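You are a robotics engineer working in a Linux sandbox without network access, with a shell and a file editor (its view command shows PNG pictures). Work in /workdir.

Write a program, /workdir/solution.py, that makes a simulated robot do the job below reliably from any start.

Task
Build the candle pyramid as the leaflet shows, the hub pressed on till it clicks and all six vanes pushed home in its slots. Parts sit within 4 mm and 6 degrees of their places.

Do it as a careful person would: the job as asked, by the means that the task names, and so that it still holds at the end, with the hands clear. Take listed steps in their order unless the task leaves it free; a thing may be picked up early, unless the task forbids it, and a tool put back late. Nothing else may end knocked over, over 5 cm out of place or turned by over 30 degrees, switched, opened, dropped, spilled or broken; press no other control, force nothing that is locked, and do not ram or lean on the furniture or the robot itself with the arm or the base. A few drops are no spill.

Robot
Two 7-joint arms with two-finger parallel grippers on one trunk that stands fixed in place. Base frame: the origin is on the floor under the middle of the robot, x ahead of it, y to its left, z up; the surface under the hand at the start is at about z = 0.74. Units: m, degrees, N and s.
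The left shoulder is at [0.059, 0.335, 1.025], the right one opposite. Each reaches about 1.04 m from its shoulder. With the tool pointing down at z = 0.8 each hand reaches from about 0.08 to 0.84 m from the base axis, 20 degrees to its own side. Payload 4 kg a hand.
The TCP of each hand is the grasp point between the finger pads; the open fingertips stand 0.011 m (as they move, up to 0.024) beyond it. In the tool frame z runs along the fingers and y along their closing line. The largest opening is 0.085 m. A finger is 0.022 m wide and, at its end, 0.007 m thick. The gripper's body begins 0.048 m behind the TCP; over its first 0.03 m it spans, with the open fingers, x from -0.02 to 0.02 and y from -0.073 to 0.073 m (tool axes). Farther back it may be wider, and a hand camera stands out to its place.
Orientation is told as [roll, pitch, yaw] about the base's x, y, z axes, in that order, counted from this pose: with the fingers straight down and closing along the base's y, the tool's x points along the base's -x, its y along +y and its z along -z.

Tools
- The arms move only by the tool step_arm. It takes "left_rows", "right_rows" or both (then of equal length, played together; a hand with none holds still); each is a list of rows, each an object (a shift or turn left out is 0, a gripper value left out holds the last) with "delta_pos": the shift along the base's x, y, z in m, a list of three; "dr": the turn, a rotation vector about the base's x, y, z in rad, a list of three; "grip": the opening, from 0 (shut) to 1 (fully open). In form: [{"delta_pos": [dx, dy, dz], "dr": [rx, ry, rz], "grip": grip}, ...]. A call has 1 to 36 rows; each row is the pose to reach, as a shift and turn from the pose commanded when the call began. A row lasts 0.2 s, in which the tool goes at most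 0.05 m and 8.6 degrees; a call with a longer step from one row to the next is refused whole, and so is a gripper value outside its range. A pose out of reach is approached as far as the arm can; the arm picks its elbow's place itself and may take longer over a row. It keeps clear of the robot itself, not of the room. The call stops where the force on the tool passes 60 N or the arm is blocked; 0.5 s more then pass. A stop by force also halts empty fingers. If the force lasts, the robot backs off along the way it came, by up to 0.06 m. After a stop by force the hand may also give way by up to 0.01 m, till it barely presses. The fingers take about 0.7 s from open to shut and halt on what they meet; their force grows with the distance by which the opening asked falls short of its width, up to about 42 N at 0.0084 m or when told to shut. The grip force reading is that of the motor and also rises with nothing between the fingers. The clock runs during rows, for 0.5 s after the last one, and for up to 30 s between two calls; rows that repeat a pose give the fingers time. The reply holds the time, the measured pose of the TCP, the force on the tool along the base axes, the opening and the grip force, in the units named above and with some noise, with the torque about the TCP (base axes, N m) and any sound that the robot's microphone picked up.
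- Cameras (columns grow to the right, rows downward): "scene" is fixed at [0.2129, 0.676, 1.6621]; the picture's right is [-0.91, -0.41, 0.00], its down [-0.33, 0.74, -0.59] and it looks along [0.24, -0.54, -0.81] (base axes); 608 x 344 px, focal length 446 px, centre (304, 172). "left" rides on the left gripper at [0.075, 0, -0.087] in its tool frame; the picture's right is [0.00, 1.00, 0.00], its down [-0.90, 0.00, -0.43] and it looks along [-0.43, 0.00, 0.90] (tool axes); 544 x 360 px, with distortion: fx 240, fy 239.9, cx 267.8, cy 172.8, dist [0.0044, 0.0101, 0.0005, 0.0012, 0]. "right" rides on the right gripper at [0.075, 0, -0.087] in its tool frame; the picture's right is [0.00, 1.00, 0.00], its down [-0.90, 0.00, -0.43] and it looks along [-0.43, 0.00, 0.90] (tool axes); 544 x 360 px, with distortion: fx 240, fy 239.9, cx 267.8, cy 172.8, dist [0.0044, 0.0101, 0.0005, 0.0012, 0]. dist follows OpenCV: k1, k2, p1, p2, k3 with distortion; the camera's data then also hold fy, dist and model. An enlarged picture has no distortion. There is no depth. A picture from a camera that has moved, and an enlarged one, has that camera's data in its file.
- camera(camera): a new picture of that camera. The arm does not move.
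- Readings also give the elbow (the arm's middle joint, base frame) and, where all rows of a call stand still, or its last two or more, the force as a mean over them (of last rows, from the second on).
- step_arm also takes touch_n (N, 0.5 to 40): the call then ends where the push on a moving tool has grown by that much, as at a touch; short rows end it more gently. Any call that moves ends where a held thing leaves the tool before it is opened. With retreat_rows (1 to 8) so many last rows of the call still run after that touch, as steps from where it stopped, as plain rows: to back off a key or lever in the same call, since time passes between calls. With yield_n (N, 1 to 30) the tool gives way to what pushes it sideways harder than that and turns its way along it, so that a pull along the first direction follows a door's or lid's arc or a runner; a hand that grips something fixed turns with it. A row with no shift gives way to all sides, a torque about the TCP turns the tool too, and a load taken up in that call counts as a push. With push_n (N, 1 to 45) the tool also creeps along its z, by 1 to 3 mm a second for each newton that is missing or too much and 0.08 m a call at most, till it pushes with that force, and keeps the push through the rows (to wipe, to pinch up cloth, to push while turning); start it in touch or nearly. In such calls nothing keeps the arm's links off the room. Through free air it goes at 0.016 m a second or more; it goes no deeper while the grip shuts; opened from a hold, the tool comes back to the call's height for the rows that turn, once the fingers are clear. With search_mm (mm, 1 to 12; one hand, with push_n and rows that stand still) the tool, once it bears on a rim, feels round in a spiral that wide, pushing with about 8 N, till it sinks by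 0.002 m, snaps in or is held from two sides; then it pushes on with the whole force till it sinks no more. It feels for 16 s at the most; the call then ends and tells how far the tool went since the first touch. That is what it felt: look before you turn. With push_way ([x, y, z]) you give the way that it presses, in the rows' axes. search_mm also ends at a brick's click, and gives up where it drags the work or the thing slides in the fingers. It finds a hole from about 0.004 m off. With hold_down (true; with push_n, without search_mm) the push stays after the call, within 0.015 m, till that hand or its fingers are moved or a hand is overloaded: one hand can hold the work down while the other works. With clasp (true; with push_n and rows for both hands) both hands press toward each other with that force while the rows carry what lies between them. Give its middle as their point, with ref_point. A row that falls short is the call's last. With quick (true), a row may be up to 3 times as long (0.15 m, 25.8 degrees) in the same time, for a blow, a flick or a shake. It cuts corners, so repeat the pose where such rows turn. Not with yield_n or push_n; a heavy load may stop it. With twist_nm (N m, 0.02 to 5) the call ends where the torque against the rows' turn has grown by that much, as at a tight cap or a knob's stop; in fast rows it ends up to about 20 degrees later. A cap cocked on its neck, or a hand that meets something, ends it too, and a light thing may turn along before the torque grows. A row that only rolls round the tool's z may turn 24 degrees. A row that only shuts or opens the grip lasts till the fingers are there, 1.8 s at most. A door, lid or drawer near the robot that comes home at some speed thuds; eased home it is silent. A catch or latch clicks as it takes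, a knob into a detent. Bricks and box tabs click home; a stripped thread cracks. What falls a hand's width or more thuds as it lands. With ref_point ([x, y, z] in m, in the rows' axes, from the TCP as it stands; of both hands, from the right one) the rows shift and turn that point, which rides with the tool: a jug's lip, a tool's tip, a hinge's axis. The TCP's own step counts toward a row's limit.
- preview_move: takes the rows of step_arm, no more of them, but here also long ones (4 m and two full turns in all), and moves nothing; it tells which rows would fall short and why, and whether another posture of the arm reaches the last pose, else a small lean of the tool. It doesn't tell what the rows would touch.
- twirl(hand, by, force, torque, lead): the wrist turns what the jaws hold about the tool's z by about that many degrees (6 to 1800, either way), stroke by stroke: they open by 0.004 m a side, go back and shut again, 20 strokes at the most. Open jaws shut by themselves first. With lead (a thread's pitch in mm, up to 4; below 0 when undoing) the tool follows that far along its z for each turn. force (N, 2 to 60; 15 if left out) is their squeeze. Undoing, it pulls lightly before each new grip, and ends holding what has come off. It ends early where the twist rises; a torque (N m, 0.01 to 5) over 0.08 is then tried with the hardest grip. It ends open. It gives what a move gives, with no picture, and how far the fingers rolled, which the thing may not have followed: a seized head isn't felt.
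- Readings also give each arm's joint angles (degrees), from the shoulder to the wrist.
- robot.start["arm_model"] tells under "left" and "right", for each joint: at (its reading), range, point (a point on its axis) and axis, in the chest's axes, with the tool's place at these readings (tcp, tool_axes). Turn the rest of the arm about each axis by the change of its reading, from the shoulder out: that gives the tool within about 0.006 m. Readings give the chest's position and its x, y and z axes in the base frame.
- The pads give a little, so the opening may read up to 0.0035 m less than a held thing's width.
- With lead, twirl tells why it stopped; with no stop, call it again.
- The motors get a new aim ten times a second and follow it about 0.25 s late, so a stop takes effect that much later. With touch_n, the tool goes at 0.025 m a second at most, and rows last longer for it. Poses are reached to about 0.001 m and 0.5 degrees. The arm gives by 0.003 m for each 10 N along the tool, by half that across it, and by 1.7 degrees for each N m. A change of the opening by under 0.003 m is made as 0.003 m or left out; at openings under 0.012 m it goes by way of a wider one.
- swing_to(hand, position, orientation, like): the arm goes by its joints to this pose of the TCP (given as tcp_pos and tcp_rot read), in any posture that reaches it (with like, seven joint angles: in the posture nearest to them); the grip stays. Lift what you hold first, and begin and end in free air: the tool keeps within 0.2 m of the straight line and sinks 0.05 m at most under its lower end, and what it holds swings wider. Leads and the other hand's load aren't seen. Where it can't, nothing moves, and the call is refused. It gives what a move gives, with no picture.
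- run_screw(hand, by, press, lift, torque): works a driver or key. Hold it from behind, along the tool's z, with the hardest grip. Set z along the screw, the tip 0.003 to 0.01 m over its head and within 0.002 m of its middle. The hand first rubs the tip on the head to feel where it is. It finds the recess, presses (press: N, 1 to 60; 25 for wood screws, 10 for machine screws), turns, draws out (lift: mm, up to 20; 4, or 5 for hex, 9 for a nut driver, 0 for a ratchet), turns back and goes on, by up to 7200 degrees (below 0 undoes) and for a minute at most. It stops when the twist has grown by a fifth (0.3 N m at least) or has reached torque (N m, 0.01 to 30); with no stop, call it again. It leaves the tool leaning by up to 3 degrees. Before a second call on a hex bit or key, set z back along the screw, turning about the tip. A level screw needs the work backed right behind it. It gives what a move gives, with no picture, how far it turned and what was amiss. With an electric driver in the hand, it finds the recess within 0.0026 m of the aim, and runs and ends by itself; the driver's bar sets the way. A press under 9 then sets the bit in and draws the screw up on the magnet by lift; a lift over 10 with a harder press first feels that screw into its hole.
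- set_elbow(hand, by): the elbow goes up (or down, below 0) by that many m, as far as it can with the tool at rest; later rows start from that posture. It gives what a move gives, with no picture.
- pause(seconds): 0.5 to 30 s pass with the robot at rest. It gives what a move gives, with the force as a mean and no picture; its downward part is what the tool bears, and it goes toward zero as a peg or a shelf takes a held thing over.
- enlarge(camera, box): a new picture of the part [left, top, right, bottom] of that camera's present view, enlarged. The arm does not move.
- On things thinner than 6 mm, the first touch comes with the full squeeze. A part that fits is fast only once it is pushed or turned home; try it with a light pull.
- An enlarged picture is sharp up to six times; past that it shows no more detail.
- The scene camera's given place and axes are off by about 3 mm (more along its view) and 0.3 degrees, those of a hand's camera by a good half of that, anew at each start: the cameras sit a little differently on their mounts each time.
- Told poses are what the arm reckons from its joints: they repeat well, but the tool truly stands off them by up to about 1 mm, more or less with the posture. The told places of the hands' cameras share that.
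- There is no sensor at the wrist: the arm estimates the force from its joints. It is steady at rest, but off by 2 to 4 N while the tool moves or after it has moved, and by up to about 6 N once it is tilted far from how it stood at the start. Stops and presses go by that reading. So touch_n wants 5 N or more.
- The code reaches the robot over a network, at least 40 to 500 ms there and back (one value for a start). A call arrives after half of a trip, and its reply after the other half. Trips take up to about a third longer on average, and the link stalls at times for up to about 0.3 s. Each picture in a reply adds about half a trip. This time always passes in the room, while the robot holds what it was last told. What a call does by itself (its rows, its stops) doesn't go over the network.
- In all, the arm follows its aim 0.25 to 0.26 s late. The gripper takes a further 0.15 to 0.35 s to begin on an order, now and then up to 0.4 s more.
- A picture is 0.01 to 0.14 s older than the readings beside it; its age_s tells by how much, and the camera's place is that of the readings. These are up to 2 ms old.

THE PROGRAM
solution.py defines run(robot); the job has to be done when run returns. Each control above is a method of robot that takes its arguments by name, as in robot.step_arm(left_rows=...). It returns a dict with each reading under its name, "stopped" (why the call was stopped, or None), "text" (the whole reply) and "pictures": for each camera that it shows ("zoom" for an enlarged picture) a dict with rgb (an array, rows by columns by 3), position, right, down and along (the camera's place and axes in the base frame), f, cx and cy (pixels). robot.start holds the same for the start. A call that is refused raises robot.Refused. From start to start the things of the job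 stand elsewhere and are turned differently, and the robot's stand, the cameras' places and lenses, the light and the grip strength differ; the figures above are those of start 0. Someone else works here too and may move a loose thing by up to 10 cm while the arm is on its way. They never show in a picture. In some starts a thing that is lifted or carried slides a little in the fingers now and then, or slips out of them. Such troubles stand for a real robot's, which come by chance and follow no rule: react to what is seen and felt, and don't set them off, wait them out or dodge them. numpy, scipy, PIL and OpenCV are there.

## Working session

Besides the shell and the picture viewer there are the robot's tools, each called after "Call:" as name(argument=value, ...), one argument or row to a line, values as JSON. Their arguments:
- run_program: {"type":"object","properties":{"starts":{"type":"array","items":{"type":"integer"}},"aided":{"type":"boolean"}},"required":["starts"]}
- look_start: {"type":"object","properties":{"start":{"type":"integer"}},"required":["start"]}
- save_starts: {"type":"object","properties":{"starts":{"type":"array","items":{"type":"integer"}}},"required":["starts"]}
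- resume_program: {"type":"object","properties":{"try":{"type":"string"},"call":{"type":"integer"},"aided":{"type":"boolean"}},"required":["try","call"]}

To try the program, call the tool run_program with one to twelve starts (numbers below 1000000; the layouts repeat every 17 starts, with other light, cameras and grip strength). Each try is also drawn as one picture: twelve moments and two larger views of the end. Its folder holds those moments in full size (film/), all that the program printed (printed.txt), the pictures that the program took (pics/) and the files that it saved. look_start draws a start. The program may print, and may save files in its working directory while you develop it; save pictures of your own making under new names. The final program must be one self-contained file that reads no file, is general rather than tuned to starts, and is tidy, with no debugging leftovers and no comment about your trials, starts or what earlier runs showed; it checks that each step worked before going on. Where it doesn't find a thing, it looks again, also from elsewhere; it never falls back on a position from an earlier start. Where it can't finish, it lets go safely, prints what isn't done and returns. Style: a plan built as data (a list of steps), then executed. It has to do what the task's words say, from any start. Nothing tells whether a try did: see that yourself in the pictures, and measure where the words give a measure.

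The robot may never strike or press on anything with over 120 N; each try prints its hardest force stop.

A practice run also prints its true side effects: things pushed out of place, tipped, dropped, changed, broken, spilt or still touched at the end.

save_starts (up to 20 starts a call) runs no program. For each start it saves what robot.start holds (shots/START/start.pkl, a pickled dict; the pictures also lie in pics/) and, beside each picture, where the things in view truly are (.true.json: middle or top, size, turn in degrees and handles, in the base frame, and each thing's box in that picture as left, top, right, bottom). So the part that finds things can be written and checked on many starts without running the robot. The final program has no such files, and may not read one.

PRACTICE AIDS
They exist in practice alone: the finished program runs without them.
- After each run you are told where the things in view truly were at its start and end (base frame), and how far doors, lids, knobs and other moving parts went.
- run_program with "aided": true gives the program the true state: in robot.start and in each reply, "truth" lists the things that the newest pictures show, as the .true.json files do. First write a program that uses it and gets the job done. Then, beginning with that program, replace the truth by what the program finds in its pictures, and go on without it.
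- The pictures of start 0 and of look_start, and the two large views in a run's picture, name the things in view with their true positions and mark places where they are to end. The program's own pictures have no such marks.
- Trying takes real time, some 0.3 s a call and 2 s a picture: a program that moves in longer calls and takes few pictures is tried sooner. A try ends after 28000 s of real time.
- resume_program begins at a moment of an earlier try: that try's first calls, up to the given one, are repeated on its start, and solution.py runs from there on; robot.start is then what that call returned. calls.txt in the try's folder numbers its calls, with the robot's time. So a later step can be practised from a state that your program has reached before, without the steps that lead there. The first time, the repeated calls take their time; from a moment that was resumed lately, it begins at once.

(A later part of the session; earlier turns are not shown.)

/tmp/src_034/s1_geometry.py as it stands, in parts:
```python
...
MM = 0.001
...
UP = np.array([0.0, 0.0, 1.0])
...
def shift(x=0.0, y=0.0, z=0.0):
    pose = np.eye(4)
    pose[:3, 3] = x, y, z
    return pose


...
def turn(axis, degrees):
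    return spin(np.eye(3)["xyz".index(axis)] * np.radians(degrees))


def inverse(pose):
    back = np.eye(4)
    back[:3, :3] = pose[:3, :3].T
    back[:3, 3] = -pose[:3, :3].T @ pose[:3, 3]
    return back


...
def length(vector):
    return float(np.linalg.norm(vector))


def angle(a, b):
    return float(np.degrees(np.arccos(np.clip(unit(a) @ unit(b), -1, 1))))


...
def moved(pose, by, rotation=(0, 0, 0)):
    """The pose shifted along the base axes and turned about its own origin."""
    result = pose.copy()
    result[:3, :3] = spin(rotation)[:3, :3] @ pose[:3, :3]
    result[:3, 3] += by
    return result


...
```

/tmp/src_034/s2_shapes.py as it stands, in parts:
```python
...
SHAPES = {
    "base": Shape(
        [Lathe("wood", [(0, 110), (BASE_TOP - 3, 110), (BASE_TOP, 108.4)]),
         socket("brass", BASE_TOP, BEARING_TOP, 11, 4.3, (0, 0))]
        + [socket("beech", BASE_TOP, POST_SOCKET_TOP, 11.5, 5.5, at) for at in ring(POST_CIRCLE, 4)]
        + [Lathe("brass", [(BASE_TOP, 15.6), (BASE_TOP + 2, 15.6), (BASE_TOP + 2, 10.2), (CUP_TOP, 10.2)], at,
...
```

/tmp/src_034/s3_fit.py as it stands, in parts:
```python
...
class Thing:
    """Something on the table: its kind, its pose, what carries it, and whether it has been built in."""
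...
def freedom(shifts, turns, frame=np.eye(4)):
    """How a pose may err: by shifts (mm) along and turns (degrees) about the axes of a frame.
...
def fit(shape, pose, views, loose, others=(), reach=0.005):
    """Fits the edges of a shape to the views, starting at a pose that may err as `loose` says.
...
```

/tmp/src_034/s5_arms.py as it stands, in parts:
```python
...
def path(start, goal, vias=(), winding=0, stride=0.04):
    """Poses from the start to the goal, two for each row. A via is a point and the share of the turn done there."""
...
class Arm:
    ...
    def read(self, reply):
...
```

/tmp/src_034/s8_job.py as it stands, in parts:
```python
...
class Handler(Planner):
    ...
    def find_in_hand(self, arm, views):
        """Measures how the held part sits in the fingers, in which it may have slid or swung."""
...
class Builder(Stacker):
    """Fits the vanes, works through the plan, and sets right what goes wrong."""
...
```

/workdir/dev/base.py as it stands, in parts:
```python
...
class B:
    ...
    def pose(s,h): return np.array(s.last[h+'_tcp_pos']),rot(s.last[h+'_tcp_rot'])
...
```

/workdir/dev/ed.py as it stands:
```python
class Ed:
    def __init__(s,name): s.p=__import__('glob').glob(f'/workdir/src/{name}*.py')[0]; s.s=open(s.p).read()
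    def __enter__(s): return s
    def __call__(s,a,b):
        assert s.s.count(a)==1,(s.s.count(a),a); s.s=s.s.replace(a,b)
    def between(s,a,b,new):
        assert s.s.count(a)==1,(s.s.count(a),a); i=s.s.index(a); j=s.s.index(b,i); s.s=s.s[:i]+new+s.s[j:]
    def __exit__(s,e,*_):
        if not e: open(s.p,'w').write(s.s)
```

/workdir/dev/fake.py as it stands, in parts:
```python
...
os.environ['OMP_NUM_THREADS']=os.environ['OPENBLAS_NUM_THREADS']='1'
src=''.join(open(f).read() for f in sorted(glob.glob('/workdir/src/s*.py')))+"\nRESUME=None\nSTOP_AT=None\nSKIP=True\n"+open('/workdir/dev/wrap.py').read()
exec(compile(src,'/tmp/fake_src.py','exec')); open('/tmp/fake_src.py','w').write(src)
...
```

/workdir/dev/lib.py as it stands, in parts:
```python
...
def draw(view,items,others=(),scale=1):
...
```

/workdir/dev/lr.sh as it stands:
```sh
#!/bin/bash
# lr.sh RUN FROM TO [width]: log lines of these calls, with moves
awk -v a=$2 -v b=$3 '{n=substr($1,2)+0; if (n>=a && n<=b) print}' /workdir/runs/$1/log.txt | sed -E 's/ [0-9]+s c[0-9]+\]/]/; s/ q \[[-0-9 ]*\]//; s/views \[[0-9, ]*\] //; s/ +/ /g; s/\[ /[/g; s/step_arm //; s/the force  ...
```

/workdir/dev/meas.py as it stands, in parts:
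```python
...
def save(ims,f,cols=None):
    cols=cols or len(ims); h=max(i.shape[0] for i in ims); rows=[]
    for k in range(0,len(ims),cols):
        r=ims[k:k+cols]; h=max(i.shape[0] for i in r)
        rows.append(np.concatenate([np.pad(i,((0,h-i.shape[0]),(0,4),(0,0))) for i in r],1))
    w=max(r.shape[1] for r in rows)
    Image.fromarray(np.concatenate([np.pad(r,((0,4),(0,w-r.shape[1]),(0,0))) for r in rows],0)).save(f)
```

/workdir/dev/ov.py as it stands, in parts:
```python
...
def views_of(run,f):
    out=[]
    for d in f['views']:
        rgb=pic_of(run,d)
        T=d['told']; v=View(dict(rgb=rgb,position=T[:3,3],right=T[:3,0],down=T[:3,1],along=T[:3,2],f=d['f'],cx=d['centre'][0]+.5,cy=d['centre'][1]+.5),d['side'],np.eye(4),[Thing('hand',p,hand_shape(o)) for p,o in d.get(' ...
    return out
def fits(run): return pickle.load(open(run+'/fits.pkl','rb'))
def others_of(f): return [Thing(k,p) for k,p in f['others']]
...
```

```bash
cd /workdir && grep -n "STEP vane" runs/034_start57/log.txt | cut -c1-40; python3 - <<'E'
import re
L=open('/workdir/runs/034_start57/log.txt').read().splitlines()
ix=[k for k,l in enumerate(L) if 'STEP vane' in l]
n=0
for l in L[ix[2]:ix[3]]:
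    if 'vane rel' in l: n+=1
    if n==2 and ('press' in l or '. step_arm right' in l): print(re.sub(r' +',' ',re.sub(r' q \[[-0-9 ]*\]','',l))[:170])
E
```

```text
461:[360 829s c77] ===== STEP vane
596:[431 940s c79] ===== STEP vane
807:[540 1107s c83] ===== STEP vane
1123:[685 1333s c89] ===== STEP vane
1263:[761 1462s c95] ===== STEP vane
1421:[842 1593s c101] ===== STEP vane
[598 1207s c87] . step_arm right 1 0.0 [0.4809, -0.2779, 0.971] [-53.2, 27.0, -144.0] F [0.1, 1.3, 0.2] w 0.0 
[599 1211s c87] . step_arm right 15 [0.487, -0.2589, 0.9727] [-45.9, 5.8, -118.9] F [-1.7, -0.5, -0.9] w 0.0 
[599 1211s c87] press 22.3 mm 0.0 N side 0.0 hub [-0.3 -0.3 -0. ] down 15
[600 1212s c87] . step_arm right 2 [0.4886, -0.2562, 0.9734] [-45.9, 5.8, -118.9] F [-1.5, 0.9, -0.9] w 0.0 
[600 1212s c87] press 19.2 mm -1.4 N side 0.4 hub [-0.3 -0.3 -0. ] down 15
[601 1214s c87] . step_arm right 2 [0.4888, -0.2533, 0.9721] [-45.9, 5.8, -118.9] F [-1.3, 0.1, -0.7] w 0.0 
[601 1214s c87] press 16.4 mm -0.7 N side 0.2 hub [-0.3 -0.3 -0. ] down 15
[602 1215s c87] . step_arm right 2 [0.4903, -0.251, 0.9727] [-45.9, 5.8, -118.9] F [-2.2, -0.2, 0.3] w 0.0 
[602 1215s c87] press 15.1 mm -0.1 N side 1.3 hub [ 0.5 0.8 -0. ] down 15
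[603 1216s c87] . step_arm right 2 [0.4912, -0.2494, 0.9729] [-45.9, 5.7, -118.8] F [-4.1, -2.2, 2.4] w 0.0 
[603 1216s c87] press 14.3 mm 2.5 N side 3.6 hub [ 1. 1.7 -0. ] down 15
[604 1218s c87] . step_arm right 2 [0.4916, -0.249, 0.9728] [-46.0, 5.5, -118.8] F [-5.5, -7.3, 5.5] w 0.0 
[604 1218s c87] press 13.7 mm 7.8 N side 6.4 hub [ 1.8 1.3 -0. ] down 16
[605 1219s c87] . step_arm right 2 [0.4929, -0.2485, 0.9731] [-46.0, 5.8, -119.1] F [-7.0, -10.6, 3.7] w 0.0 
[605 1219s c87] press 13.5 mm 11.4 N side 4.7 hub [ 1.9 2.1 -0. ] down 16
[606 1220s c87] . step_arm right 2 [0.4933, -0.2481, 0.9731] [-46.0, 5.5, -119.1] F [-9.9, -15.4, 3.7] w 0.0 
[606 1220s c87] press 13.0 mm 16.9 N side 4.9 hub [ 1.8 2.2 -0. ] down 17
[607 1222s c87] . step_arm right 2 [0.4928, -0.248, 0.9727] [-45.6, 5.5, -118.8] F [-11.2, -21.1, 4.1] w 0.0 
[607 1222s c87] press 12.7 mm 22.7 N side 5.0 hub [ 1.1 2. -0. ] down 18
[608 1223s c87] . step_arm right 2 [0.4926, -0.2472, 0.9726] [-45.9, 5.4, -118.7] F [-11.6, -25.4, 2.7] w 0.0 
[608 1223s c87] press 12.2 mm 26.8 N side 3.5 hub [ 1.8 1.9 -0. ] down 18
[609 1224s c87] . step_arm right 2 [0.4939, -0.2488, 0.972] [-45.2, 5.0, -118.9] F [-11.2, -26.4, 7.5] w 0.0 
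[609 1224s c87] press 9.9 mm 27.6 N side 8.3 hub [-0.7 -0.6 -0. ] down 17
[610 1226s c87] . step_arm right 2 [0.4936, -0.2495, 0.9716] [-45.4, 5.2, -118.6] F [-9.3, -26.2, 6.3] w 0.0 
[610 1226s c87] press 10.0 mm 26.7 N side 7.6 hub [-0.9 -1.2 -0. ] down 18
[611 1227s c87] . step_arm right 2 [0.4932, -0.2493, 0.9715] [-45.6, 5.0, -118.6] F [-9.0, -25.3, 3.8] w 0.0 
[611 1227s c87] press 9.9 mm 25.7 N side 5.3 hub [-0.9 -1.3 -0. ] down 18
[612 1228s c87] . step_arm right 2 [0.4925, -0.2492, 0.9712] [-45.4, 5.3, -118.9] F [-9.6, -24.4, 4.1] w 0.0 
[612 1228s c87] press 10.1 mm 25.1 N side 5.2 hub [-0.8 -1.3 -0. ] down 18
[613 1230s c87] . step_arm right 2 [0.493, -0.2489, 0.9715] [-45.4, 5.2, -118.4] F [-9.6, -24.2, 4.2] w 0.0 
[613 1230s c87] press 10.4 mm 24.9 N side 5.3 hub [-0.1 -0.8 -0. ] down 18
[614 1231s c87] . step_arm right 2 [0.4929, -0.2491, 0.9712] [-45.5, 4.8, -118.5] F [-1.7, -0.6, 1.5] w 0.0 stopped in row 2 (right hand): the arm was blocked (hand on so
[615 1233s c87] . step_arm right 5 [0.4933, -0.249, 0.9715] [-45.7, 5.1, -118.7] F [-3.0, -0.6, 1.8] w 0.0 
[618 1238s c88] . step_arm right 3 [0.4849, -0.2673, 0.972] [-45.6, 5.2, -118.8] F [-2.0, 0.9, -0.7] w 0.0 
```

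```bash
cd /workdir && grep -n "force" src/s7_plan.py src/s8_job.py | grep -v "arm.force\|holder.force" | cut -c1-170; dev/lr.sh 034_start54 419 447 130 | grep -v "^\[[0-9]*\] \. .* [0-9] 0\.[0-9]* \[" | cut -c1-150
```

```text
src/s7_plan.py:9:Step = collections.namedtuple("Step", "kind host seats depth force")
src/s8_job.py:218:        self.slide(arm, moved(tool, UP * (-0.006 if step.force else 0.0005)), stride=0.003, touch_n=8)
src/s8_job.py:227:        for force in (20, 28, 36, 45, 45) if step.kind == "hub" else [step.force] * (step.force > 0):
src/s8_job.py:229:                self.step({arm: [moved(place, UP * (arm.pose - place)[2, 3])] * 8}, push_n=force, push_way=[0, 0, -1])
src/s8_job.py:230:                note("pushed", step.kind, force, (arm.pose[:3, 3] - tool[:3, 3]) / MM, self.heard)
src/s8_job.py:243:                if not step.force:
src/s8_job.py:245:                if step.force or length((part.pose - host.pose @ seat)[:3, 3]) < 0.0035:
src/s8_job.py:357:    def bear_down(self, holder, force):
src/s8_job.py:368:        The pushing hand yields to a force from the side. Returns the push that was reached.
src/s8_job.py:406:                for force in (10, 19):
src/s8_job.py:407:                    self.press(arm, self.seat_pose(step, front) @ shift(-0.011) @ inverse(arm.grip), -out, force)
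src/s8_job.py:430:        for attempt, force in enumerate(step.force + np.array([0, 8, 8, 8])):
src/s8_job.py:435:            push = self.press(arm, moved(arm.pose, -vane.pose[:3, 0] * (left + 0.022)), -vane.pose[:3, 0], force)
src/s8_job.py:438:            if push > 0.8 * force and left < (0.0015 if attempt else 0.0008):
[419] . left 6 [0.4857 0.0205 1.0647] [1.2 -11.6 -59.8] F [-0.3 0.9 -1.9] w 0.0276 
[419] ===== STEP vane
[420] . left 21 [0.4574 0.4156 1.1618] [0.3 1.3 142.3] F [-1.1 1.6 -1.2] w 0.0276 
[421] . left 4 [0.4535 0.4715 1.176] [0.1 -0.1 120.2] F [-0.6 0.2 -2.0] w 0.0276 
[421] GRASP right vane [387.44 -323.32 762.63] tilt 90.0@157 yaw -112.7 lean 18 vs axis 90 cost 1.3 room 18
[423] . right 11 [0.3477 -0.4176 0.8622] [0.4 18.3 -112.8] F [-0.4 -1.4 -1.4] w 0.0209 
[424] fit vane q 0.86 n 129 moved [-1.56 0.67 -0.75] [0.35 0.26 -0.2 ] -> [386.01 -322.66 762.09] tilt 89.6@157 yaw -112.9
[425] . right 3 [0.3497 -0.4082 0.8337] [-0.5 18.5 -113.1] F [-0.2 -0.5 -0.3] w 0.0209 
[426] . right 4 {'touch_n': 10} [0.3554 -0.3973 0.7944] [-0.5 18.4 -113.1] F [-1.2 -1.3 -0.9] w 0.0209 
[428] . right 6 [0.3552 -0.3972 0.8293] [-0.5 18.4 -113.1] F [0.0 -1.1 -1.2] w 0.0031 
[430] . left 21 [0.4939 0.0258 1.0633] [-0.1 0.2 -79.2] F [0.3 1.8 -1.5] w 0.0365 
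[431] . left 2 [0.4962 0.0047 1.057] [-0.1 0.0 -72.1] F [0.0 2.0 -1.3] w 0.0365 
[432] gauge_rotor[60] hub q 0.70 n 84 moved [-0.17 0.06 0.15] [0.16 0.58 179.88] -> [495.12 5.13 948.96] tilt 0.4@64 yaw 93.1
[433] . left 3 [0.4948 0.0051 1.0274] [-0.1 -0.1 -71.6] F [0.3 0.3 -0.5] w 0.0365 
[434] . left 3 {'touch_n': 8} [0.4954 0.0051 0.9979] [0.4 -0.1 -71.6] F [-0.1 0.2 -1.9] w 0.0365 
[435] . left 7 [0.4951 0.0046 0.9982] [0.4 0.0 -116.9] F [-0.9 1.2 -0.9] w 0.0365 
[437] . left 7 [0.4949 0.0046 0.9982] [0.5 -0.3 -71.5] F [1.6 2.1 -0.2] w 0.018 
[439] . left 1 [0.495 0.0043 0.9979] [0.4 -0.2 -71.9] F [1.3 1.3 -2.0] w 0.0281 
[441] . left 4 [0.4961 0.0042 0.9975] [0.5 -0.6 -71.4] F [0.7 0.8 10.0] w 0.018 
[442] . left 4 [0.4961 0.0037 0.9975] [0.7 -0.7 -71.4] F [-0.2 1.3 14.7] w 0.018 
[443] fit hub q 0.84 n 379 moved [-0.22 -0.91 0.09] [0.6 -0.1 0.51] -> [494.95 4.47 949.05] tilt 0.2@-69 yaw 138.8
[443] TROUBLE there is no free way for the vane | in go_to_seat < bring < slot_in < carry_out < work < run < run 
[444] . left 4 [0.4959 0.0042 0.9975] [0.5 -0.5 -71.4] F [0.9 1.7 3.4] w 0.018 
[445] . left 4 [0.4953 0.0039 0.9977] [0.6 -0.3 -71.4] F [0.8 0.1 2.2] w 0.018 
[447] . left 6 [0.4953 0.0052 1.0676] [0.1 -0.3 -71.8] F [-0.2 -0.9 -1.9] w 0.0283 
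[447] RECOVER False
```

```bash
cd /workdir && dev/lr.sh 034_start59 84 200 170 | grep -v "^\[[0-9]*\] \. " | cut -c1-175; dev/lr.sh 034_start59 338 356 150 | grep -v "^\[[0-9]*\] \. "
```

```text
[85] find_in_hand[1] tree q 0.50 n 118 moved [1.31 1.28 1.37] [1.29 -0.45 0.48] -> [468.97 0.67 813.13] tilt 1.5@-104 yaw 2.3
[85] fit turntable q 0.56 n 296 moved [-0.54 1.17 -0. ] [-0.2 0.34 -0.06] -> [496.09 1.31 758.41] tilt 0.2@22 yaw -178.1
[90] touch tree [0.08 -0.06 0.82]
[92] fit tree q 0.63 n 176 moved [-0.18 0.07 -0.05] [0.04 -0.14 0.01] -> [465.88 0.64 784.13] tilt 0.4@-13 yaw 2.1
[95] fit tree q 0.67 n 190 moved [0.24 0.27 -0.23] [-0.02 -0.05 -0.01] -> [466.47 0.59 783.3 ] tilt 0.2@32 yaw 1.9
[95] left at [0.28 0.25 -0.23] tilt 0.0@156 yaw -0.0
[95] ===== STEP skep
[101] fit_turned turntable q 0.62 n 742 moved [1.39 -1.41 -0.35] [0.29 0.22 -0.77] -> [497.09 0.42 758.07] tilt 0.4@-54 yaw -178.8
[105] score skep 1.93
[105] search skep 16 [675.38 275.88 759.95] tilt 104.2@-2 yaw 88.3
[105] identify skep q 0.69 n 668 moved [-0.45 0.52 -1.65] [-0.1 -6.89 0.81] -> [674.43 276.1 755.7 ] tilt 97.3@-2 yaw 88.8
[105] GRASP left skep [674.43 276.1 755.7 ] tilt 97.3@-2 yaw 88.8 lean 3 vs axis 95 cost 2.1 room 18
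[108] fit skep q 0.80 n 601 moved [-0.51 -0.59 1.02] [0.01 0.7 0.26] -> [673.96 275.41 756.99] tilt 98.0@-1 yaw 89.1
[113] find_in_hand[1] skep q 0.69 n 564 moved [-0.58 -0.62 -1.24] [-0.42 -0.33 1.09] -> [673.51 275.11 791.03] tilt 97.7@-1 yaw 89.8
[117] TROUBLE the skep has to be grasped anew | in hand_over < carry_out < work < run < run < <module> < _run_c
[117] RECOVER False
[120] ===== STEP skep
[125] fit_turned turntable q 0.73 n 771 moved [0.15 -0.21 -0.1 ] [-0.04 0.1 0.1 ] -> [497.06 0.14 757.97] tilt 0.1@20 yaw -178.7
[131] score skep 2.22
[131] search skep 16 [447.35 585.93 759.95] tilt 103.3@-5 yaw 100.2
[131] identify skep q 0.67 n 619 moved [-0.44 0.32 -0.82] [-0.11 -4.75 1.1 ] -> [446.53 585.84 757.34] tilt 98.5@-4 yaw 96.0
[131] GRASP left skep [446.53 585.84 757.34] tilt 98.5@-4 yaw 96.0 lean 24 vs axis 75 cost 3.7 room 18
[135] fit skep q 0.79 n 584 moved [0.96 0.02 0.09] [0.08 0.56 0.28] -> [447.51 585.75 757.64] tilt 99.1@-4 yaw 96.9
[143] find_in_hand[34] skep q 0.34 n 241 moved [2.65 2.02 -6.5 ] [-33.15 15.71 0.26] -> [523.5 -8.38 809.25] tilt 36.6@65 yaw -67.1
[143] fit turntable q 0.60 n 162 moved [1.07 1. -0.52] [0.27 -0.14 0.2 ] -> [498.37 1.64 757.45] tilt 0.2@-99 yaw -178.5
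[149] TROUBLE the skep is not seen in the fingers | in find_in_hand < sight < <lambda> < bring < build_in < carry_o
[149] find_in_hand[34] skep q 0.30 n 436 moved [-1.96 -2.16 1.62] [24.18 -22.36 -1.39] -> [534.93 8.95 817.44] tilt 33.4@-133 yaw -84.5
[149] RECOVER False
[152] ===== STEP skep
[156] fit_turned turntable q 0.68 n 721 moved [-2.98 -1.18 0.48] [0.1 0.14 0.03] -> [495.14 0.65 757.93] tilt 0.2@-36 yaw -178.5
[161] find_in_hand[34] skep q 0.31 n 450 moved [-2.23 -2.15 -0.95] [24.56 -22.19 -1.39] -> [531.04 8.05 814.26] tilt 33.0@-132 yaw -84.6
[161] fit turntable q 0.41 n 484 moved [-0.06 0.62 0.46] [-0.2 -0.12 0.11] -> [495.3 0.91 758.39] tilt 0.1@79 yaw -178.4
[161] fit turntable q 0.18 n 487 moved [-1.08 0.29 0.13] [0.01 -0.21 -0.26] -> [501.43 0.97 758.06] tilt 0.1@-121 yaw -178.8
[161] fit turntable q 0.20 n 486 moved [0.82 0.62 -0.1 ] [-0.18 0.17 0.35] -> [500. 6.41 757.83] tilt 0.3@14 yaw -178.2
[161] fit turntable q 0.28 n 479 moved [0.66 -0.2 0.01] [0.13 0.06 -1.52] -> [494.14 7.53 757.94] tilt 0.3@-52 yaw 180.0
[161] fit turntable q 0.21 n 475 moved [-0.12 -1.6 0.06] [0.39 -0.22 2.1 ] -> [489.08 2.8 758. ] tilt 0.5@-97 yaw -176.4
[161] fit turntable q 0.17 n 473 moved [0.16 2.09 0. ] [-1.13 -0.28 1.59] -> [489.53 -2.36 757.95] tilt 1.0@99 yaw -176.9
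[161] fit turntable q 0.19 n 469 moved [2.1 0.71 0.03] [0.01 0.69 2.3 ] -> [494.41 -5.49 757.97] tilt 0.8@-6 yaw -176.2
[161] fit turntable q 0.19 n 479 moved [1.84 0.24 -0.01] [0.14 0.26 4.17] -> [500.84 -4.37 757.92] tilt 0.5@-28 yaw -174.3
[164] find_in_hand[1] skep q 0.63 n 286 moved [0.37 -0.87 3.33] [1.69 1.2 0.91] -> [525.46 1.61 815.95] tilt 1.7@-51 yaw -72.5
[164] fit turntable q 0.52 n 146 moved [5.43 2.59 -0.07] [-1.72 1.96 -0.3 ] -> [497.15 0.38 758.44] tilt 2.7@42 yaw -178.7
[169] touch skep [0.54 0.09 0.94]
[171] fit skep q 0.77 n 561 moved [-0.16 0.02 -0.02] [0.52 0.24 -0.04] -> [528.06 2.27 783.32] tilt 2.5@26 yaw -74.1
[174] fit skep q 0.74 n 588 moved [-0.5 0.22 0.09] [1.27 -1.49 0. ] -> [528.06 2.54 782.42] tilt 0.7@48 yaw -73.7
[174] left at [-0.66 0.27 0.09] tilt 2.0@-66 yaw 0.0
[174] ===== STEP post
[174] GRASP left post [506.4 198.47 756.1 ] tilt 0.0@115 yaw -80.4 lean 0 vs axis 0 cost 0.2 room 18
[178] fit post q 0.59 n 248 moved [-1.49 -1.1 0.47] [0.09 0.19 0. ] -> [504.61 197.51 756.56] tilt 0.2@-26 yaw -80.4
[184] find_in_hand[2] post q 0.65 n 113 moved [0.64 -0.76 3.55] [-0.38 -0.06 -0.03] -> [566.08 0.9 793.76] tilt 0.6@87 yaw -58.1
[184] fit base q 0.45 n 563 moved [-0.39 0.06 0.15] [-0.01 0.01 -0.06] -> [497.15 -0.08 740.64] tilt 0.1@7 yaw 1.7
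[184] fit base q 0.11 n 572 moved [-3.12 -1.67 -0. ] [-0. -0. -0.06] -> [501.43 -1.81 740.49] tilt 0.1@3 yaw 1.7
[184] fit base q 0.10 n 584 moved [-1.81 -0.14 -0. ] [-0. -0. -0.05] -> [500.1 5.19 740.49] tilt 0.1@4 yaw 1.7
[184] fit base q 0.14 n 567 moved [0.08 -3.94 0.01] [0. -0. -0.52] -> [496.07 2.74 740.5 ] tilt 0.1@2 yaw 1.2
[184] fit base q 0.12 n 562 moved [3.69 -0.75 -0.07] [0. 0. -0.33] -> [494.92 2.15 740.43] tilt 0.1@2 yaw 1.4
[184] fit base q 0.12 n 550 moved [3.3 1.11 -0.09] [-0. 0.01 0.3 ] -> [494.53 -2.06 740.4 ] tilt 0.1@4 yaw 2.1
[184] fit base q 0.10 n 550 moved [0.63 2.98 0.01] [-0. -0. 0.55] -> [496.61 -3.99 740.5 ] tilt 0.1@5 yaw 2.3
[184] fit base q 0.10 n 566 moved [-0.3 1.86 0.08] [0. -0. 0.51] -> [501.61 -3.75 740.57] tilt 0.1@2 yaw 2.3
[186] touch post [0.6 -0.57 2.61]
[187] pushed post 15 [0.9 -0.97 2.61] 
[192] fit post q 0.45 n 250 moved [0.6 -0.25 0.66] [0.16 0.28 0. ] -> [565.31 1.93 759.21] tilt 0.4@-21 yaw -58.3
[192] left at [0.1 0.13 0.67] tilt 0.3@30 yaw 0.0
[192] ===== STEP post
[192] GRASP left post [495.69 261.57 756.1 ] tilt 0.0@115 yaw -80.4 lean 0 vs axis 0 cost 0.4 room 18
[195] fit post q 0.57 n 248 moved [-1.32 -1.28 0.5 ] [0. 0.07 0. ] -> [494.26 260.29 756.6 ] tilt 0.1@-3 yaw -80.4
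[343] find_in_hand[2] candle q 0.65 n 63 moved [0.25 -0.01 2.46] [-1.54 -0.78 0.01] -> [432.3 60.1 796.88] tilt 1.5@120 yaw 31.6
[343] fit base q 0.51 n 516 moved [0.68 0.05 0.09] [0.02 -0.03 -0.04] -> [497.81 0.15 741.03] tilt 0.1@-8 yaw 1.7
[345] touch candle [-0.66 0.83 12.31]
[351] find_in_hand[2] candle q 0.57 n 85 moved [0.23 -0.59 -0.68] [-0.4 -0.4 -0.04] -> [432.99 60.39 794.26] tilt 0.6@121 yaw 31.5
[351] fit base q 0.42 n 651 moved [-0.14 -0. -0.05] [0.01 -0.02 0.04] -> [497.67 0.15 740.98] tilt 0.1@-22 yaw 1.8
[351] fit base q 0.20 n 642 moved [-3.94 -0.93 -0.11] [-0.01 0. 0.01] -> [500.86 -0.79 740.92] tilt 0.1@-1 yaw 1.8
[351] fit base q 0.15 n 645 moved [-2.26 -1.42 0.03] [0. 0. 0.31] -> [499.91 4.2 741.06] tilt 0.1@-9 yaw 2.1
[351] fit base q 0.20 n 664 moved [0.93 -3.19 0.09] [0. 0. 0.06] -> [497.17 3.78 741.13] tilt 0.1@-8 yaw 1.8
[351] fit base q 0.23 n 677 moved [3.63 -1.64 -0.05] [0. 0. 0.2] -> [495.13 1.55 740.99] tilt 0.1@-10 yaw 2.0
[351] fit base q 0.22 n 671 moved [3.1 2.03 0.18] [0. 0. -0.44] -> [494.6 -0.86 741.22] tilt 0.1@-12 yaw 1.3
[351] fit base q 0.15 n 614 moved [2.88 0.45 -0.04] [-0. 0. -0.05] -> [499.12 -6.23 741. ] tilt 0.1@-7 yaw 1.7
[351] fit base q 0.18 n 636 moved [-1.47 3.5 0.06] [-0. 0.01 0.88] -> [500.7 -1.83 741.09] tilt 0.1@-4 yaw 2.6
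[356] touch candle [0.21 0.27 0.16]
```

```bash
cd /workdir && cat dev/ov.py | head -30; dev/lr.sh 034_start59 135 144 150 | grep "^\[[0-9]*\] \. "
```

```text
"""ov.py RUN [calls or kinds...]: overlays of logged fits -> pics/m.png"""
from lib import *
from PIL import Image
_ix={}
def pic_of(run,d):
    if run not in _ix:
        F=sorted(glob.glob(run+'/pics/*_zoom.json'),key=lambda f:int(os.path.basename(f).split('_')[0])); J=[json.load(open(f)) for f in F]
        _ix[run]=F,np.array([[*(np.array(j['position'])*1e4),j['f'],j['cx'],j['cy']] for j in J])
    F,A=_ix[run]; k=np.abs(A-[*(d['told'][:3,3]*1e4),d['f'],*(d['centre']+.5)]).sum(1).argmin()
    return np.array(Image.open(F[k][:-4]+'png').convert('RGB'))
def views_of(run,f):
    out=[]
    for d in f['views']:
        rgb=pic_of(run,d)
        T=d['told']; v=View(dict(rgb=rgb,position=T[:3,3],right=T[:3,0],down=T[:3,1],along=T[:3,2],f=d['f'],cx=d['centre'][0]+.5,cy=d['centre'][1]+.5),d['side'],np.eye(4),[Thing('hand',p,hand_shape(o)) for p,o in d.get('hands') or [(d['tool'],d['opening'])]]); v.camera=d['camera']; v.n=d['n']; out.append(v)
    return out
def fits(run): return pickle.load(open(run+'/fits.pkl','rb'))
def others_of(f): return [Thing(k,p) for k,p in f['others']]
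if __name__=='__main__':
    run='/workdir/runs/'+sys.argv[1]; ims=[]; cols=3
    for f in fits(run):
        if (str(f['call']) in sys.argv[2:] or f['kind'] in sys.argv[2:]) and len(f['views'])<=4:
            for v in views_of(run,f):
                im=draw(v,[(SHAPES[f['kind']],f['pose'])],others_of(f)); cv2.putText(im,f"{v.n} {f['kind']} {f['q']:.2f}",(4,16),0,0.55,(255,255,255),2); ims.append(im)
    save(ims[:16],'/workdir/pics/m.png',3 if len(ims)<10 else 4)
def zooms(run):
    """the enlarged pictures of a run, in the order taken, with the log's call numbers"""
    import re
    F=sorted(glob.glob(run+'/pics/*_zoom.png'),key=lambda f:int(os.path.basename(f).split('_')[0]))
    calls=[int(l.split()[0].rstrip(':.')) for l in open(run+'/calls.txt') if 'enlarge' in l]
[136] . left 3 [0.4886 0.5875 0.8092] [4.7 -24.0 175.0] F [1.2 -0.2 0.0] w 0.0468 
[137] . left 4 {'touch_n': 10} [0.4721 0.5851 0.7717] [5.2 -24.1 174.8] F [0.9 0.5 -0.5] w 0.0471 
[138] . left 1 0.0 [0.4723 0.5854 0.7724] [5.2 -24.1 175.3] F [1.1 0.7 0.7] w 0.0295 
[139] . left 6 [0.472 0.5861 0.8071] [5.2 -24.0 175.3] F [0.2 0.9 0.2] w 0.0295 
[140] . left 21 [0.3949 0.3728 1.0257] [44.9 19.6 122.0] F [1.0 -0.1 0.4] w 0.0295 
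[141] . left 21 [0.5413 0.0265 0.8372] [0.6 74.9 62.0] F [2.3 0.3 1.7] w 0.0295 
[142] . left 2 [0.5348 0.0167 0.8331] [0.6 74.9 62.0] F [1.8 0.5 1.1] w 0.0295 
[144] . left 21 [0.539 0.0138 0.8568] [2.7 38.4 48.3] F [0.6 -0.1 1.4] w 0.0295 
```

```bash
cd /workdir/dev && python3 ov.py 034_start59 143 149 161 164 && python3 - <<'E'
from PIL import Image
im=Image.open('/workdir/pics/m.png'); print(im.size)
E
cat > /tmp/o59.py <<'E'
import sys; sys.path.insert(0,'/workdir/dev')
from ov import *
run='/workdir/runs/034_start59'; ims=[]
for f in fits(run):
    if f['call'] in (143,149,161,164) and f['kind']=='skep':
        for v in views_of(run,f):
            im=draw(v,[(SHAPES['skep'],f['pose'])],others_of(f)); cv2.putText(im,f"{v.n} {f['q']:.2f}",(4,16),0,0.55,(255,255,255),2); ims.append(im)
save(ims,'/workdir/pics/m.png',3)
E
python3 /tmp/o59.py
```

```text
(2192, 1448)
```

View /workdir/pics/m.png

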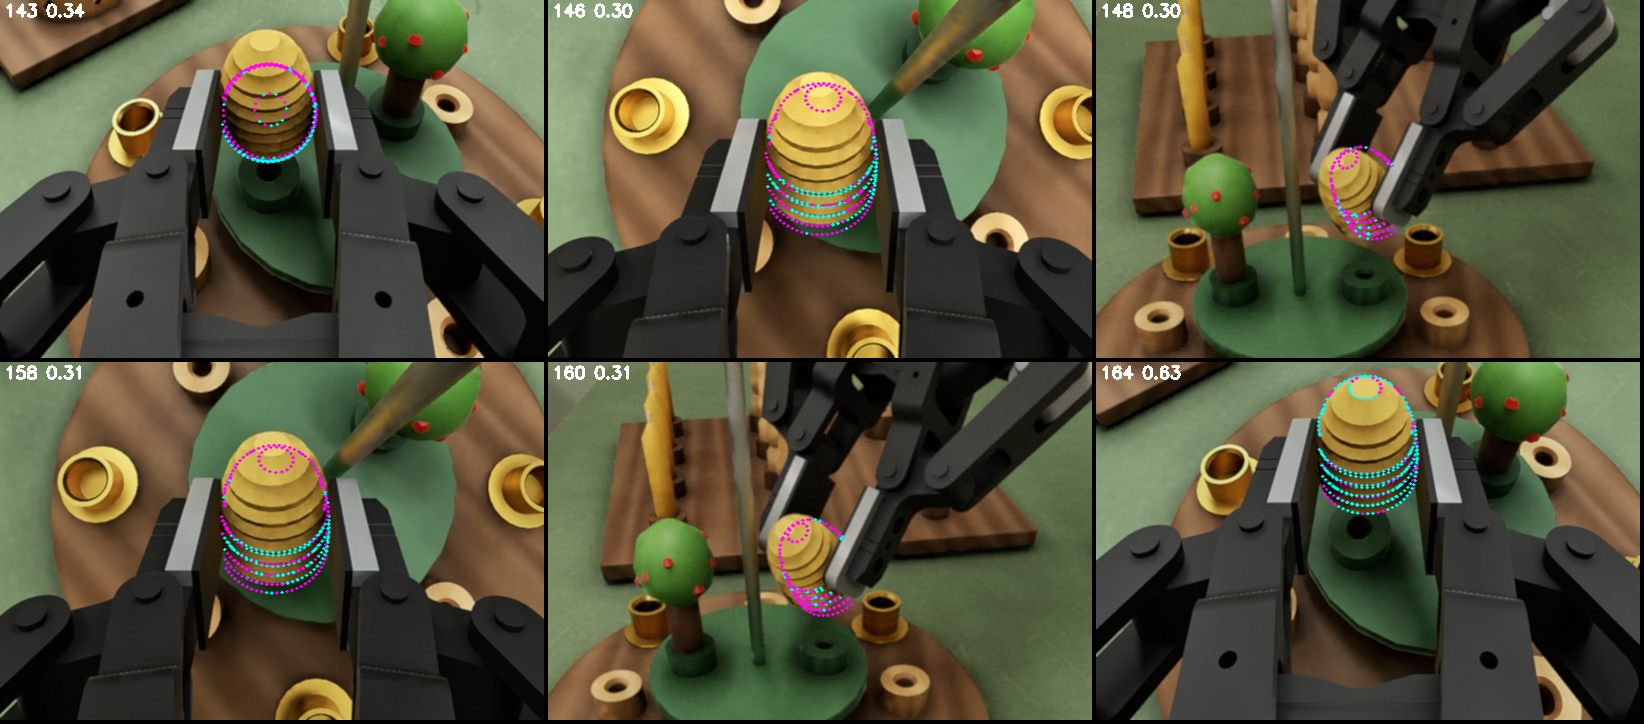

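```bash
cd /workdir/dev && cat > fh.py <<'E'
"""re-run find_in_hand on logged fits of low quality"""
import sys; sys.path.insert(0,'/workdir/dev')
from ov import *
import st
for run in sorted(sum((glob.glob(f'/workdir/runs/{r}_start*') for r in sys.argv[1:]),[])):
    for f in fits(run):
        if f['tag'].startswith('find_in_hand') and f['q']<0.5:
            V=views_of(run,f); b=st.Builder.__new__(st.Builder)
            part=st.Thing(f['kind'],f['start']); b.things=[part]+[st.Thing(k,p) for k,p in f['others']]
            class A: pass
            a=A(); a.held=part; H=V[-1].hands; a.pose=min((h.pose for h in H),key=lambda p:length(p[:3,3]-f['start'][:3,3])); b.arms=[a]
            st._S['fits'].clear(); os.chdir('/tmp')
            try: b.find_in_hand(a,V)
            except st.Trouble: pass
            q=st._S['fits'][-1]['q']; by,ro=between(f['pose'],part.pose)
            if abs(q-f['q'])>0.03 or q<0.38: print(run[-11:],f['call'],f['kind'],'q %.2f -> %.2f'%(f['q'],q),'diff %.1f mm %.0f deg'%(length(by)*1000,angle(f['pose'][:3,2],part.pose[:3,2])),'from start %.0f'%angle(f['start'][:3,2],part.pose[:3,2]))
E
python3 - <<'E'
from ed import Ed
with Ed('s8') as r:
    r('''        slips = [moved(pads @ turn("y", swing) @ inverse(pads) @ part.pose, -UP * slip * MM)
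                 for swing, slip in itertools.product(sorted(range(-45, 46, 9), key=abs), (0, 9, 18))]
''','''        shifts = np.r_[np.outer((0, -9, -18), UP), np.outer((-4, 4), part.pose[:3, 2])] * MM
        slips = [moved(pads @ turn("y", swing) @ inverse(pads) @ part.pose, by)
                 for swing, by in itertools.product(sorted(range(-45, 46, 9), key=abs), shifts)]
''')
E
timeout 550 python3 fh.py 030 031 034
```

```text
Traceback (most recent call last):
  File "/workdir/dev/fh.py", line 13, in <module>
    try: b.find_in_hand(a,V)
         ~~~~~~~~~~~~~~^^^^^
  File "/tmp/st_src.py", line 2459, in g
    x, m = max(many, key=lambda p: p[1].quality); _keep(f'{name}[{len(many)}]', _kind(x[0]) if _kind(x[0]) != '?' else 'hub', many[0][0][1], m, x[2], x[4])
                                                  ~~~~~^^^^^^^^^^^^^^^^^^^^^^^^^^^^^^^^^^^^^^^^^^^^^^^^^^^^^^^^^^^^^^^^^^^^^^^^^^^^^^^^^^^^^^^^^^^^^^^^^^^^
  File "/tmp/st_src.py", line 2397, in _keep
    views=[dict(n=v.n, side=v.side, camera=v.camera, told=v.told, f=v.f, centre=v.centre, hands=[(h.pose, h.opening) for h in v.hands]) for v in views]))
                                                                                                          ^^^^^^^^^
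AttributeError: 'Thing' object has no attribute 'opening'
```

```bash
cd /workdir/dev && sed -i 's/            V=views_of(run,f); b=/            V=views_of(run,f); [setattr(h,"opening",0) for v in V for h in v.hands]; b=/' fh.py && timeout 570 python3 fh.py 030 031 034
```

```text
030_start42 158 post q 0.33 -> 0.33 diff 17.1 mm 7 deg from start 0
030_start42 165 post q 0.30 -> 0.34 diff 17.2 mm 5 deg from start 42
030_start42 172 post q 0.30 -> 0.31 diff 2.8 mm 1 deg from start 0
030_start42 245 post q 0.34 -> 0.35 diff 4.2 mm 2 deg from start 1
030_start42 281 post q 0.34 -> 0.36 diff 0.0 mm 0 deg from start 1
030_start42 290 post q 0.30 -> 0.30 diff 18.5 mm 9 deg from start 0
030_start42 307 post q 0.30 -> 0.30 diff 25.5 mm 12 deg from start 1
030_start43 137 post q 0.37 -> 0.37 diff 18.6 mm 7 deg from start 1
030_start47 179 post q 0.45 -> 0.53 diff 5.6 mm 3 deg from start 2
030_start47 771 vane q 0.35 -> 0.39 diff 41.9 mm 1 deg from start 1
030_start47 792 vane q 0.33 -> 0.37 diff 63.2 mm 1 deg from start 1
030_start48 116 skep q 0.21 -> 0.22 diff 7.6 mm 18 deg from start 0
030_start48 253 post q 0.42 -> 0.51 diff 0.3 mm 0 deg from start 0
030_start48 332 post q 0.46 -> 0.50 diff 1.1 mm 0 deg from start 1
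031_start42 641 vane q 0.30 -> 0.40 diff 62.7 mm 2 deg from start 0
031_start42 666 vane q 0.28 -> 0.39 diff 37.8 mm 3 deg from start 1
031_start42 691 vane q 0.28 -> 0.39 diff 50.8 mm 3 deg from start 1
031_start42 716 vane q 0.29 -> 0.38 diff 48.4 mm 3 deg from start 1
031_start48 124 skep q 0.34 -> 0.38 diff 0.0 mm 0 deg from start 1
034_start56 581 vane q 0.34 -> 0.43 diff 1.1 mm 1 deg from start 0
034_start56 584 vane q 0.43 -> 0.49 diff 6.9 mm 19 deg from start 19
034_start56 588 vane q 0.45 -> 0.53 diff 4.4 mm 2 deg from start 2
034_start57 205 post q 0.44 -> 0.69 diff 21.6 mm 0 deg from start 1
034_start57 211 post q 0.35 -> 0.36 diff 0.5 mm 0 deg from start 1
034_start59 143 skep q 0.34 -> 0.34 diff 0.0 mm 0 deg from start 37
034_start59 149 skep q 0.30 -> 0.31 diff 10.4 mm 33 deg from start 0
034_start59 161 skep q 0.31 -> 0.31 diff 2.2 mm 1 deg from start 33
```

```bash
cd /workdir/dev && cat > /tmp/o60.py <<'E'
import sys; sys.path.insert(0,'/workdir/dev')
from ov import *
run='/workdir/runs/034_start59'; F={f['call']:f for f in fits(run) if f['kind']=='skep'}
def tool(f): return f['views'][0]['hands'][0][0]
g_true=inverse(tool(F[164]))@F[164]['pose']; g0=inverse(tool(F[143]))@F[143]['start']
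print('start grip',(g0[:3,3]*1000).round(1),g0[:3,2].round(2),'true',(g_true[:3,3]*1000).round(1),g_true[:3,2].round(2))
f=F[143]; V=views_of(run,f); T=tool(f); pads=T@shift(0,0,0.012); loose=freedom([2.5,0.5,2.5],[1.5,4,2],pads)
for name,p in (('true',T@g_true),('start',f['start']))+tuple((str(d),f['start']@shift(0,0,d/1000)) for d in (-8,-4,4,6,8,12)):
    m=fit(SHAPES['skep'],p,V,loose,others_of(f),0.007); print(name,'%.2f'%m.quality,m.count,((inverse(T)@m.pose)[:3,3]*1000).round(1),(inverse(T)@m.pose)[:3,2].round(2))
E
python3 /tmp/o60.py; sed -n 1,224p ../src/s3_fit.py | grep -n "def fit" 
```

```text
start grip [-16.4   0.   22.4] [ 0.97 -0.   -0.26] true [-18.   -1.8  24.3] [ 0.95 -0.   -0.3 ]
true 0.60 266 [-17.5  -1.7  24.2] [ 0.95 -0.01 -0.3 ]
start 0.28 284 [-17.1  -0.1  24.5] [ 0.95 -0.04 -0.31]
-8 0.22 276 [-20.9  -0.1  27.1] [ 0.96 -0.01 -0.27]
-4 0.27 284 [-18.5  -0.1  25.5] [ 0.96 -0.03 -0.29]
4 0.23 301 [-12.1  -0.   21.7] [ 0.96 -0.01 -0.28]
6 0.22 305 [-11.1  -0.1  20.8] [ 0.96 -0.02 -0.29]
8 0.24 299 [-8.6 -0.1 20.3] [ 0.97 -0.02 -0.24]
12 0.26 303 [-5.8 -0.2 17.9] [ 0.96 -0.02 -0.26]
167:def fit(shape, pose, views, loose, others=(), reach=0.005):
```

```bash
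cd /workdir && sed -n 1,150p src/s3_fit.py
```

```text
# ---------------------------------------------------------------- measuring by edges

MOUNTING = [1.5, 1.5, 2.5], [0.2, 0.2, 0.2]
POSTURE_ERROR = 0.5 * MM


class Thing:
    """Something on the table: its kind, its pose, what carries it, and whether it has been built in."""

    def __init__(self, kind, pose, shape=None, host=None):
        self.kind, self.pose, self.shape, self.host = kind, pose, shape or SHAPES[kind], host
        self.built, self.sure, self.origin = False, True, None

    def middle(self):
        return carry(self.pose, self.shape.middle)

    def corners(self):
        return carry(self.pose, self.shape.corners)


def camera_pose(picture):
    axes = np.column_stack([picture[name] for name in ("right", "down", "along")])
    return moved(np.eye(4), picture["position"], Rotation.from_matrix(axes).as_rotvec())


def hidden(points, eye, things):
    """Which of the points lie behind one of the things."""
    behind, sight = np.zeros(len(points), bool), unit(points - eye)
    for thing in things:
        offset = thing.middle() - eye
        near = ~behind & (offset @ offset - (sight @ offset) ** 2 < thing.shape.reach ** 2)
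        if near.any():
            back, skin = inverse(thing.pose), 4e-4 * (thing.kind == "hand")
            behind[near] = thing.shape.hides(carry(back, points[near] - sight[near] * 0.002), carry(back, eye), skin)
    return behind


class View:
    """An enlarged picture together with the camera that took it and the hands as they stood."""

    def __init__(self, picture, side, correction, hands):
        self.told = camera_pose(picture)
        self.camera = self.told @ correction
        self.f, self.centre = picture["f"], np.array([picture["cx"], picture["cy"]]) - 0.5
        self.rgb = np.asarray(picture["rgb"], np.uint8)
        self.size = np.array(self.rgb.shape[1::-1])
        self.side, self.hands = side, hands

    def project(self, points):
        """The pixels and the depths of points of the base frame."""
        local = (points - self.camera[:3, 3]) @ self.camera[:3, :3]
        depth = np.maximum(local[..., 2], 1e-3)
        return self.centre + self.f * local[..., :2] / depth[..., None], depth

    def on_level(self, pixels, z):
        """Where the rays of the pixels meet a level."""
        rays = np.c_[(pixels - self.centre) / self.f, np.ones(len(pixels))] @ self.camera[:3, :3].T
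        return self.camera[:3, 3] + rays * ((z - self.camera[2, 3]) / np.minimum(rays[:, 2:], -1e-3))

    def contains(self, pixels, border):
        return np.all((pixels >= border) & (pixels <= self.size - 1 - border), axis=-1)


def sample(image, pixels):
    flat = pixels.reshape(-1, pixels.shape[-2], 2).astype(np.float32)
    values = cv2.remap(image, flat, None, cv2.INTER_LINEAR, borderMode=cv2.BORDER_REPLICATE)
    return values.reshape(pixels.shape[:-1] + image.shape[2:])


class Scan:
    """The edge strengths that a view shows across the edges of a shape, within some reach of them."""

    STEPS = 16

    def __init__(self, view, shape, pose, others, reach):
        eye = carry(inverse(pose), view.camera[:3, 3])
        pixel = length(eye - shape.middle) / view.f
        local, tangents = shape.edges(eye, max(5 * pixel, shape.reach / 45))
        points, tangents = carry(pose, local), tangents @ pose[:3, :3].T
        pixels, depth = view.project(points)
        along = view.project(points + 1e-4 * tangents)[0] - pixels
        keep = view.contains(pixels, 3) & (np.linalg.norm(along, axis=1) * depth / view.f > 2e-5)
        keep[keep] = ~hidden(points[keep], view.camera[:3, 3], [*view.hands, *others])
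        self.points, self.pixels, depth, along = points[keep], pixels[keep], depth[keep], unit(along[keep])
        self.across = along[:, ::-1] * [-1, 1]
        flat = (self.pixels - view.centre) / view.f
        self.normals = np.c_[self.across, -np.sum(self.across * flat, axis=1)] @ view.camera[:3, :3].T
        stride = np.maximum(reach / self.STEPS * view.f / depth, 0.4)
        self.step = stride * depth / view.f
        self.strength = np.zeros((len(depth), 2 * self.STEPS + 1), np.float32)
        if len(depth):
            blur = max(0.8, 0.6 * float(np.median(stride)))
            image = cv2.GaussianBlur(np.log(view.rgb.astype(np.float32) + 25), (0, 0), blur)
            offsets = np.arange(-self.STEPS, self.STEPS + 1) * stride[:, None]
            line = self.pixels[:, None] + offsets[..., None] * self.across[:, None]
            half = (blur * self.across)[:, None]
            change = sum(sample(image, line + k * along[:, None] + half) - sample(image, line + k * along[:, None] - half)
                         for k in (-2, 0, 2)) / 3
            grey = change.mean(axis=2, keepdims=True)
            self.strength = np.sqrt(grey[..., 0] ** 2 + 4 * np.mean((change - grey) ** 2, axis=2))
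            self.strength *= view.contains(line, 1)

    def peaks(self):
        """For each step of each line the offset of the edge that is there, and its worth from 0 to 1."""
        before, here, after = self.strength[:, :-2], self.strength[:, 1:-1], self.strength[:, 2:]
        fine = 0.5 * (before - after) / np.minimum(before - 2 * here + after, -1e-9)
        offsets = (np.arange(1 - self.STEPS, self.STEPS) + np.clip(fine, -0.5, 0.5)) * self.step[:, None]
        worth = np.maximum(here - 0.025, 0)
        return offsets, np.where((here >= before) & (here > after), worth / (worth + 0.08), 0)


class Match:
    """The result of a fit: the pose, the share of its edges that were seen, and how sure it is."""

    def __init__(self, pose, quality, count, covariance):
        self.pose, self.quality, self.count, self.covariance = pose, quality, count, covariance


def freedom(shifts, turns, frame=np.eye(4)):
    """How a pose may err: by shifts (mm) along and turns (degrees) about the axes of a frame.

    The columns are the twists about the base's origin for one standard deviation of each.
    """
    axes, origin = frame[:3, :3], frame[:3, 3]
    sliding = np.r_[axes * np.array(shifts) * MM, np.zeros((3, 3))]
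    turning = np.r_[np.cross(origin, axes.T).T, axes] * np.radians(turns)
    return np.c_[sliding, turning]


def twisted(pose, twist, centre):
    """The pose after a twist about the base's origin, carried out about a point near the thing."""
    return shift(*(centre + twist[:3] + np.cross(twist[3:], centre))) @ spin(twist[3:]) @ shift(*-centre) @ pose


def best_guess(scans, slopes, rng):
    """The errors, in standard deviations, that put the most edges of a model on edges of the pictures."""
    offsets, worth = (np.concatenate(part) for part in zip(*(scan.peaks() for scan in scans)))
    step = np.concatenate([scan.step for scan in scans])
    chosen = rng.permutation(len(step))[:260]
    offsets, worth, step, slopes = offsets[chosen], worth[chosen], step[chosen], slopes[chosen]
    grid = np.arange(-4 * Scan.STEPS, 4 * Scan.STEPS + 1) / 2
    apart = (grid[None, :, None] - (offsets / step[:, None])[:, None]).astype(np.float32) ** 2
    rows, tries = np.arange(len(step)), rng.normal(size=(900, slopes.shape[1])) * 1.3
    for width in (2.5, 1.8, 1.3, 1.0, 0.7):
        table = np.max(worth[:, None].astype(np.float32) * np.exp(-apart / (2 * width ** 2)), axis=2)
        index = np.clip(np.rint(2 * (tries @ slopes.T) / step + 4 * Scan.STEPS), 0, len(grid) - 1).astype(int)
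        score = table[rows, index].mean(axis=1) - 0.002 * np.sum(tries ** 2, axis=1)
        elite = tries[np.argsort(-score)[:40]]
```

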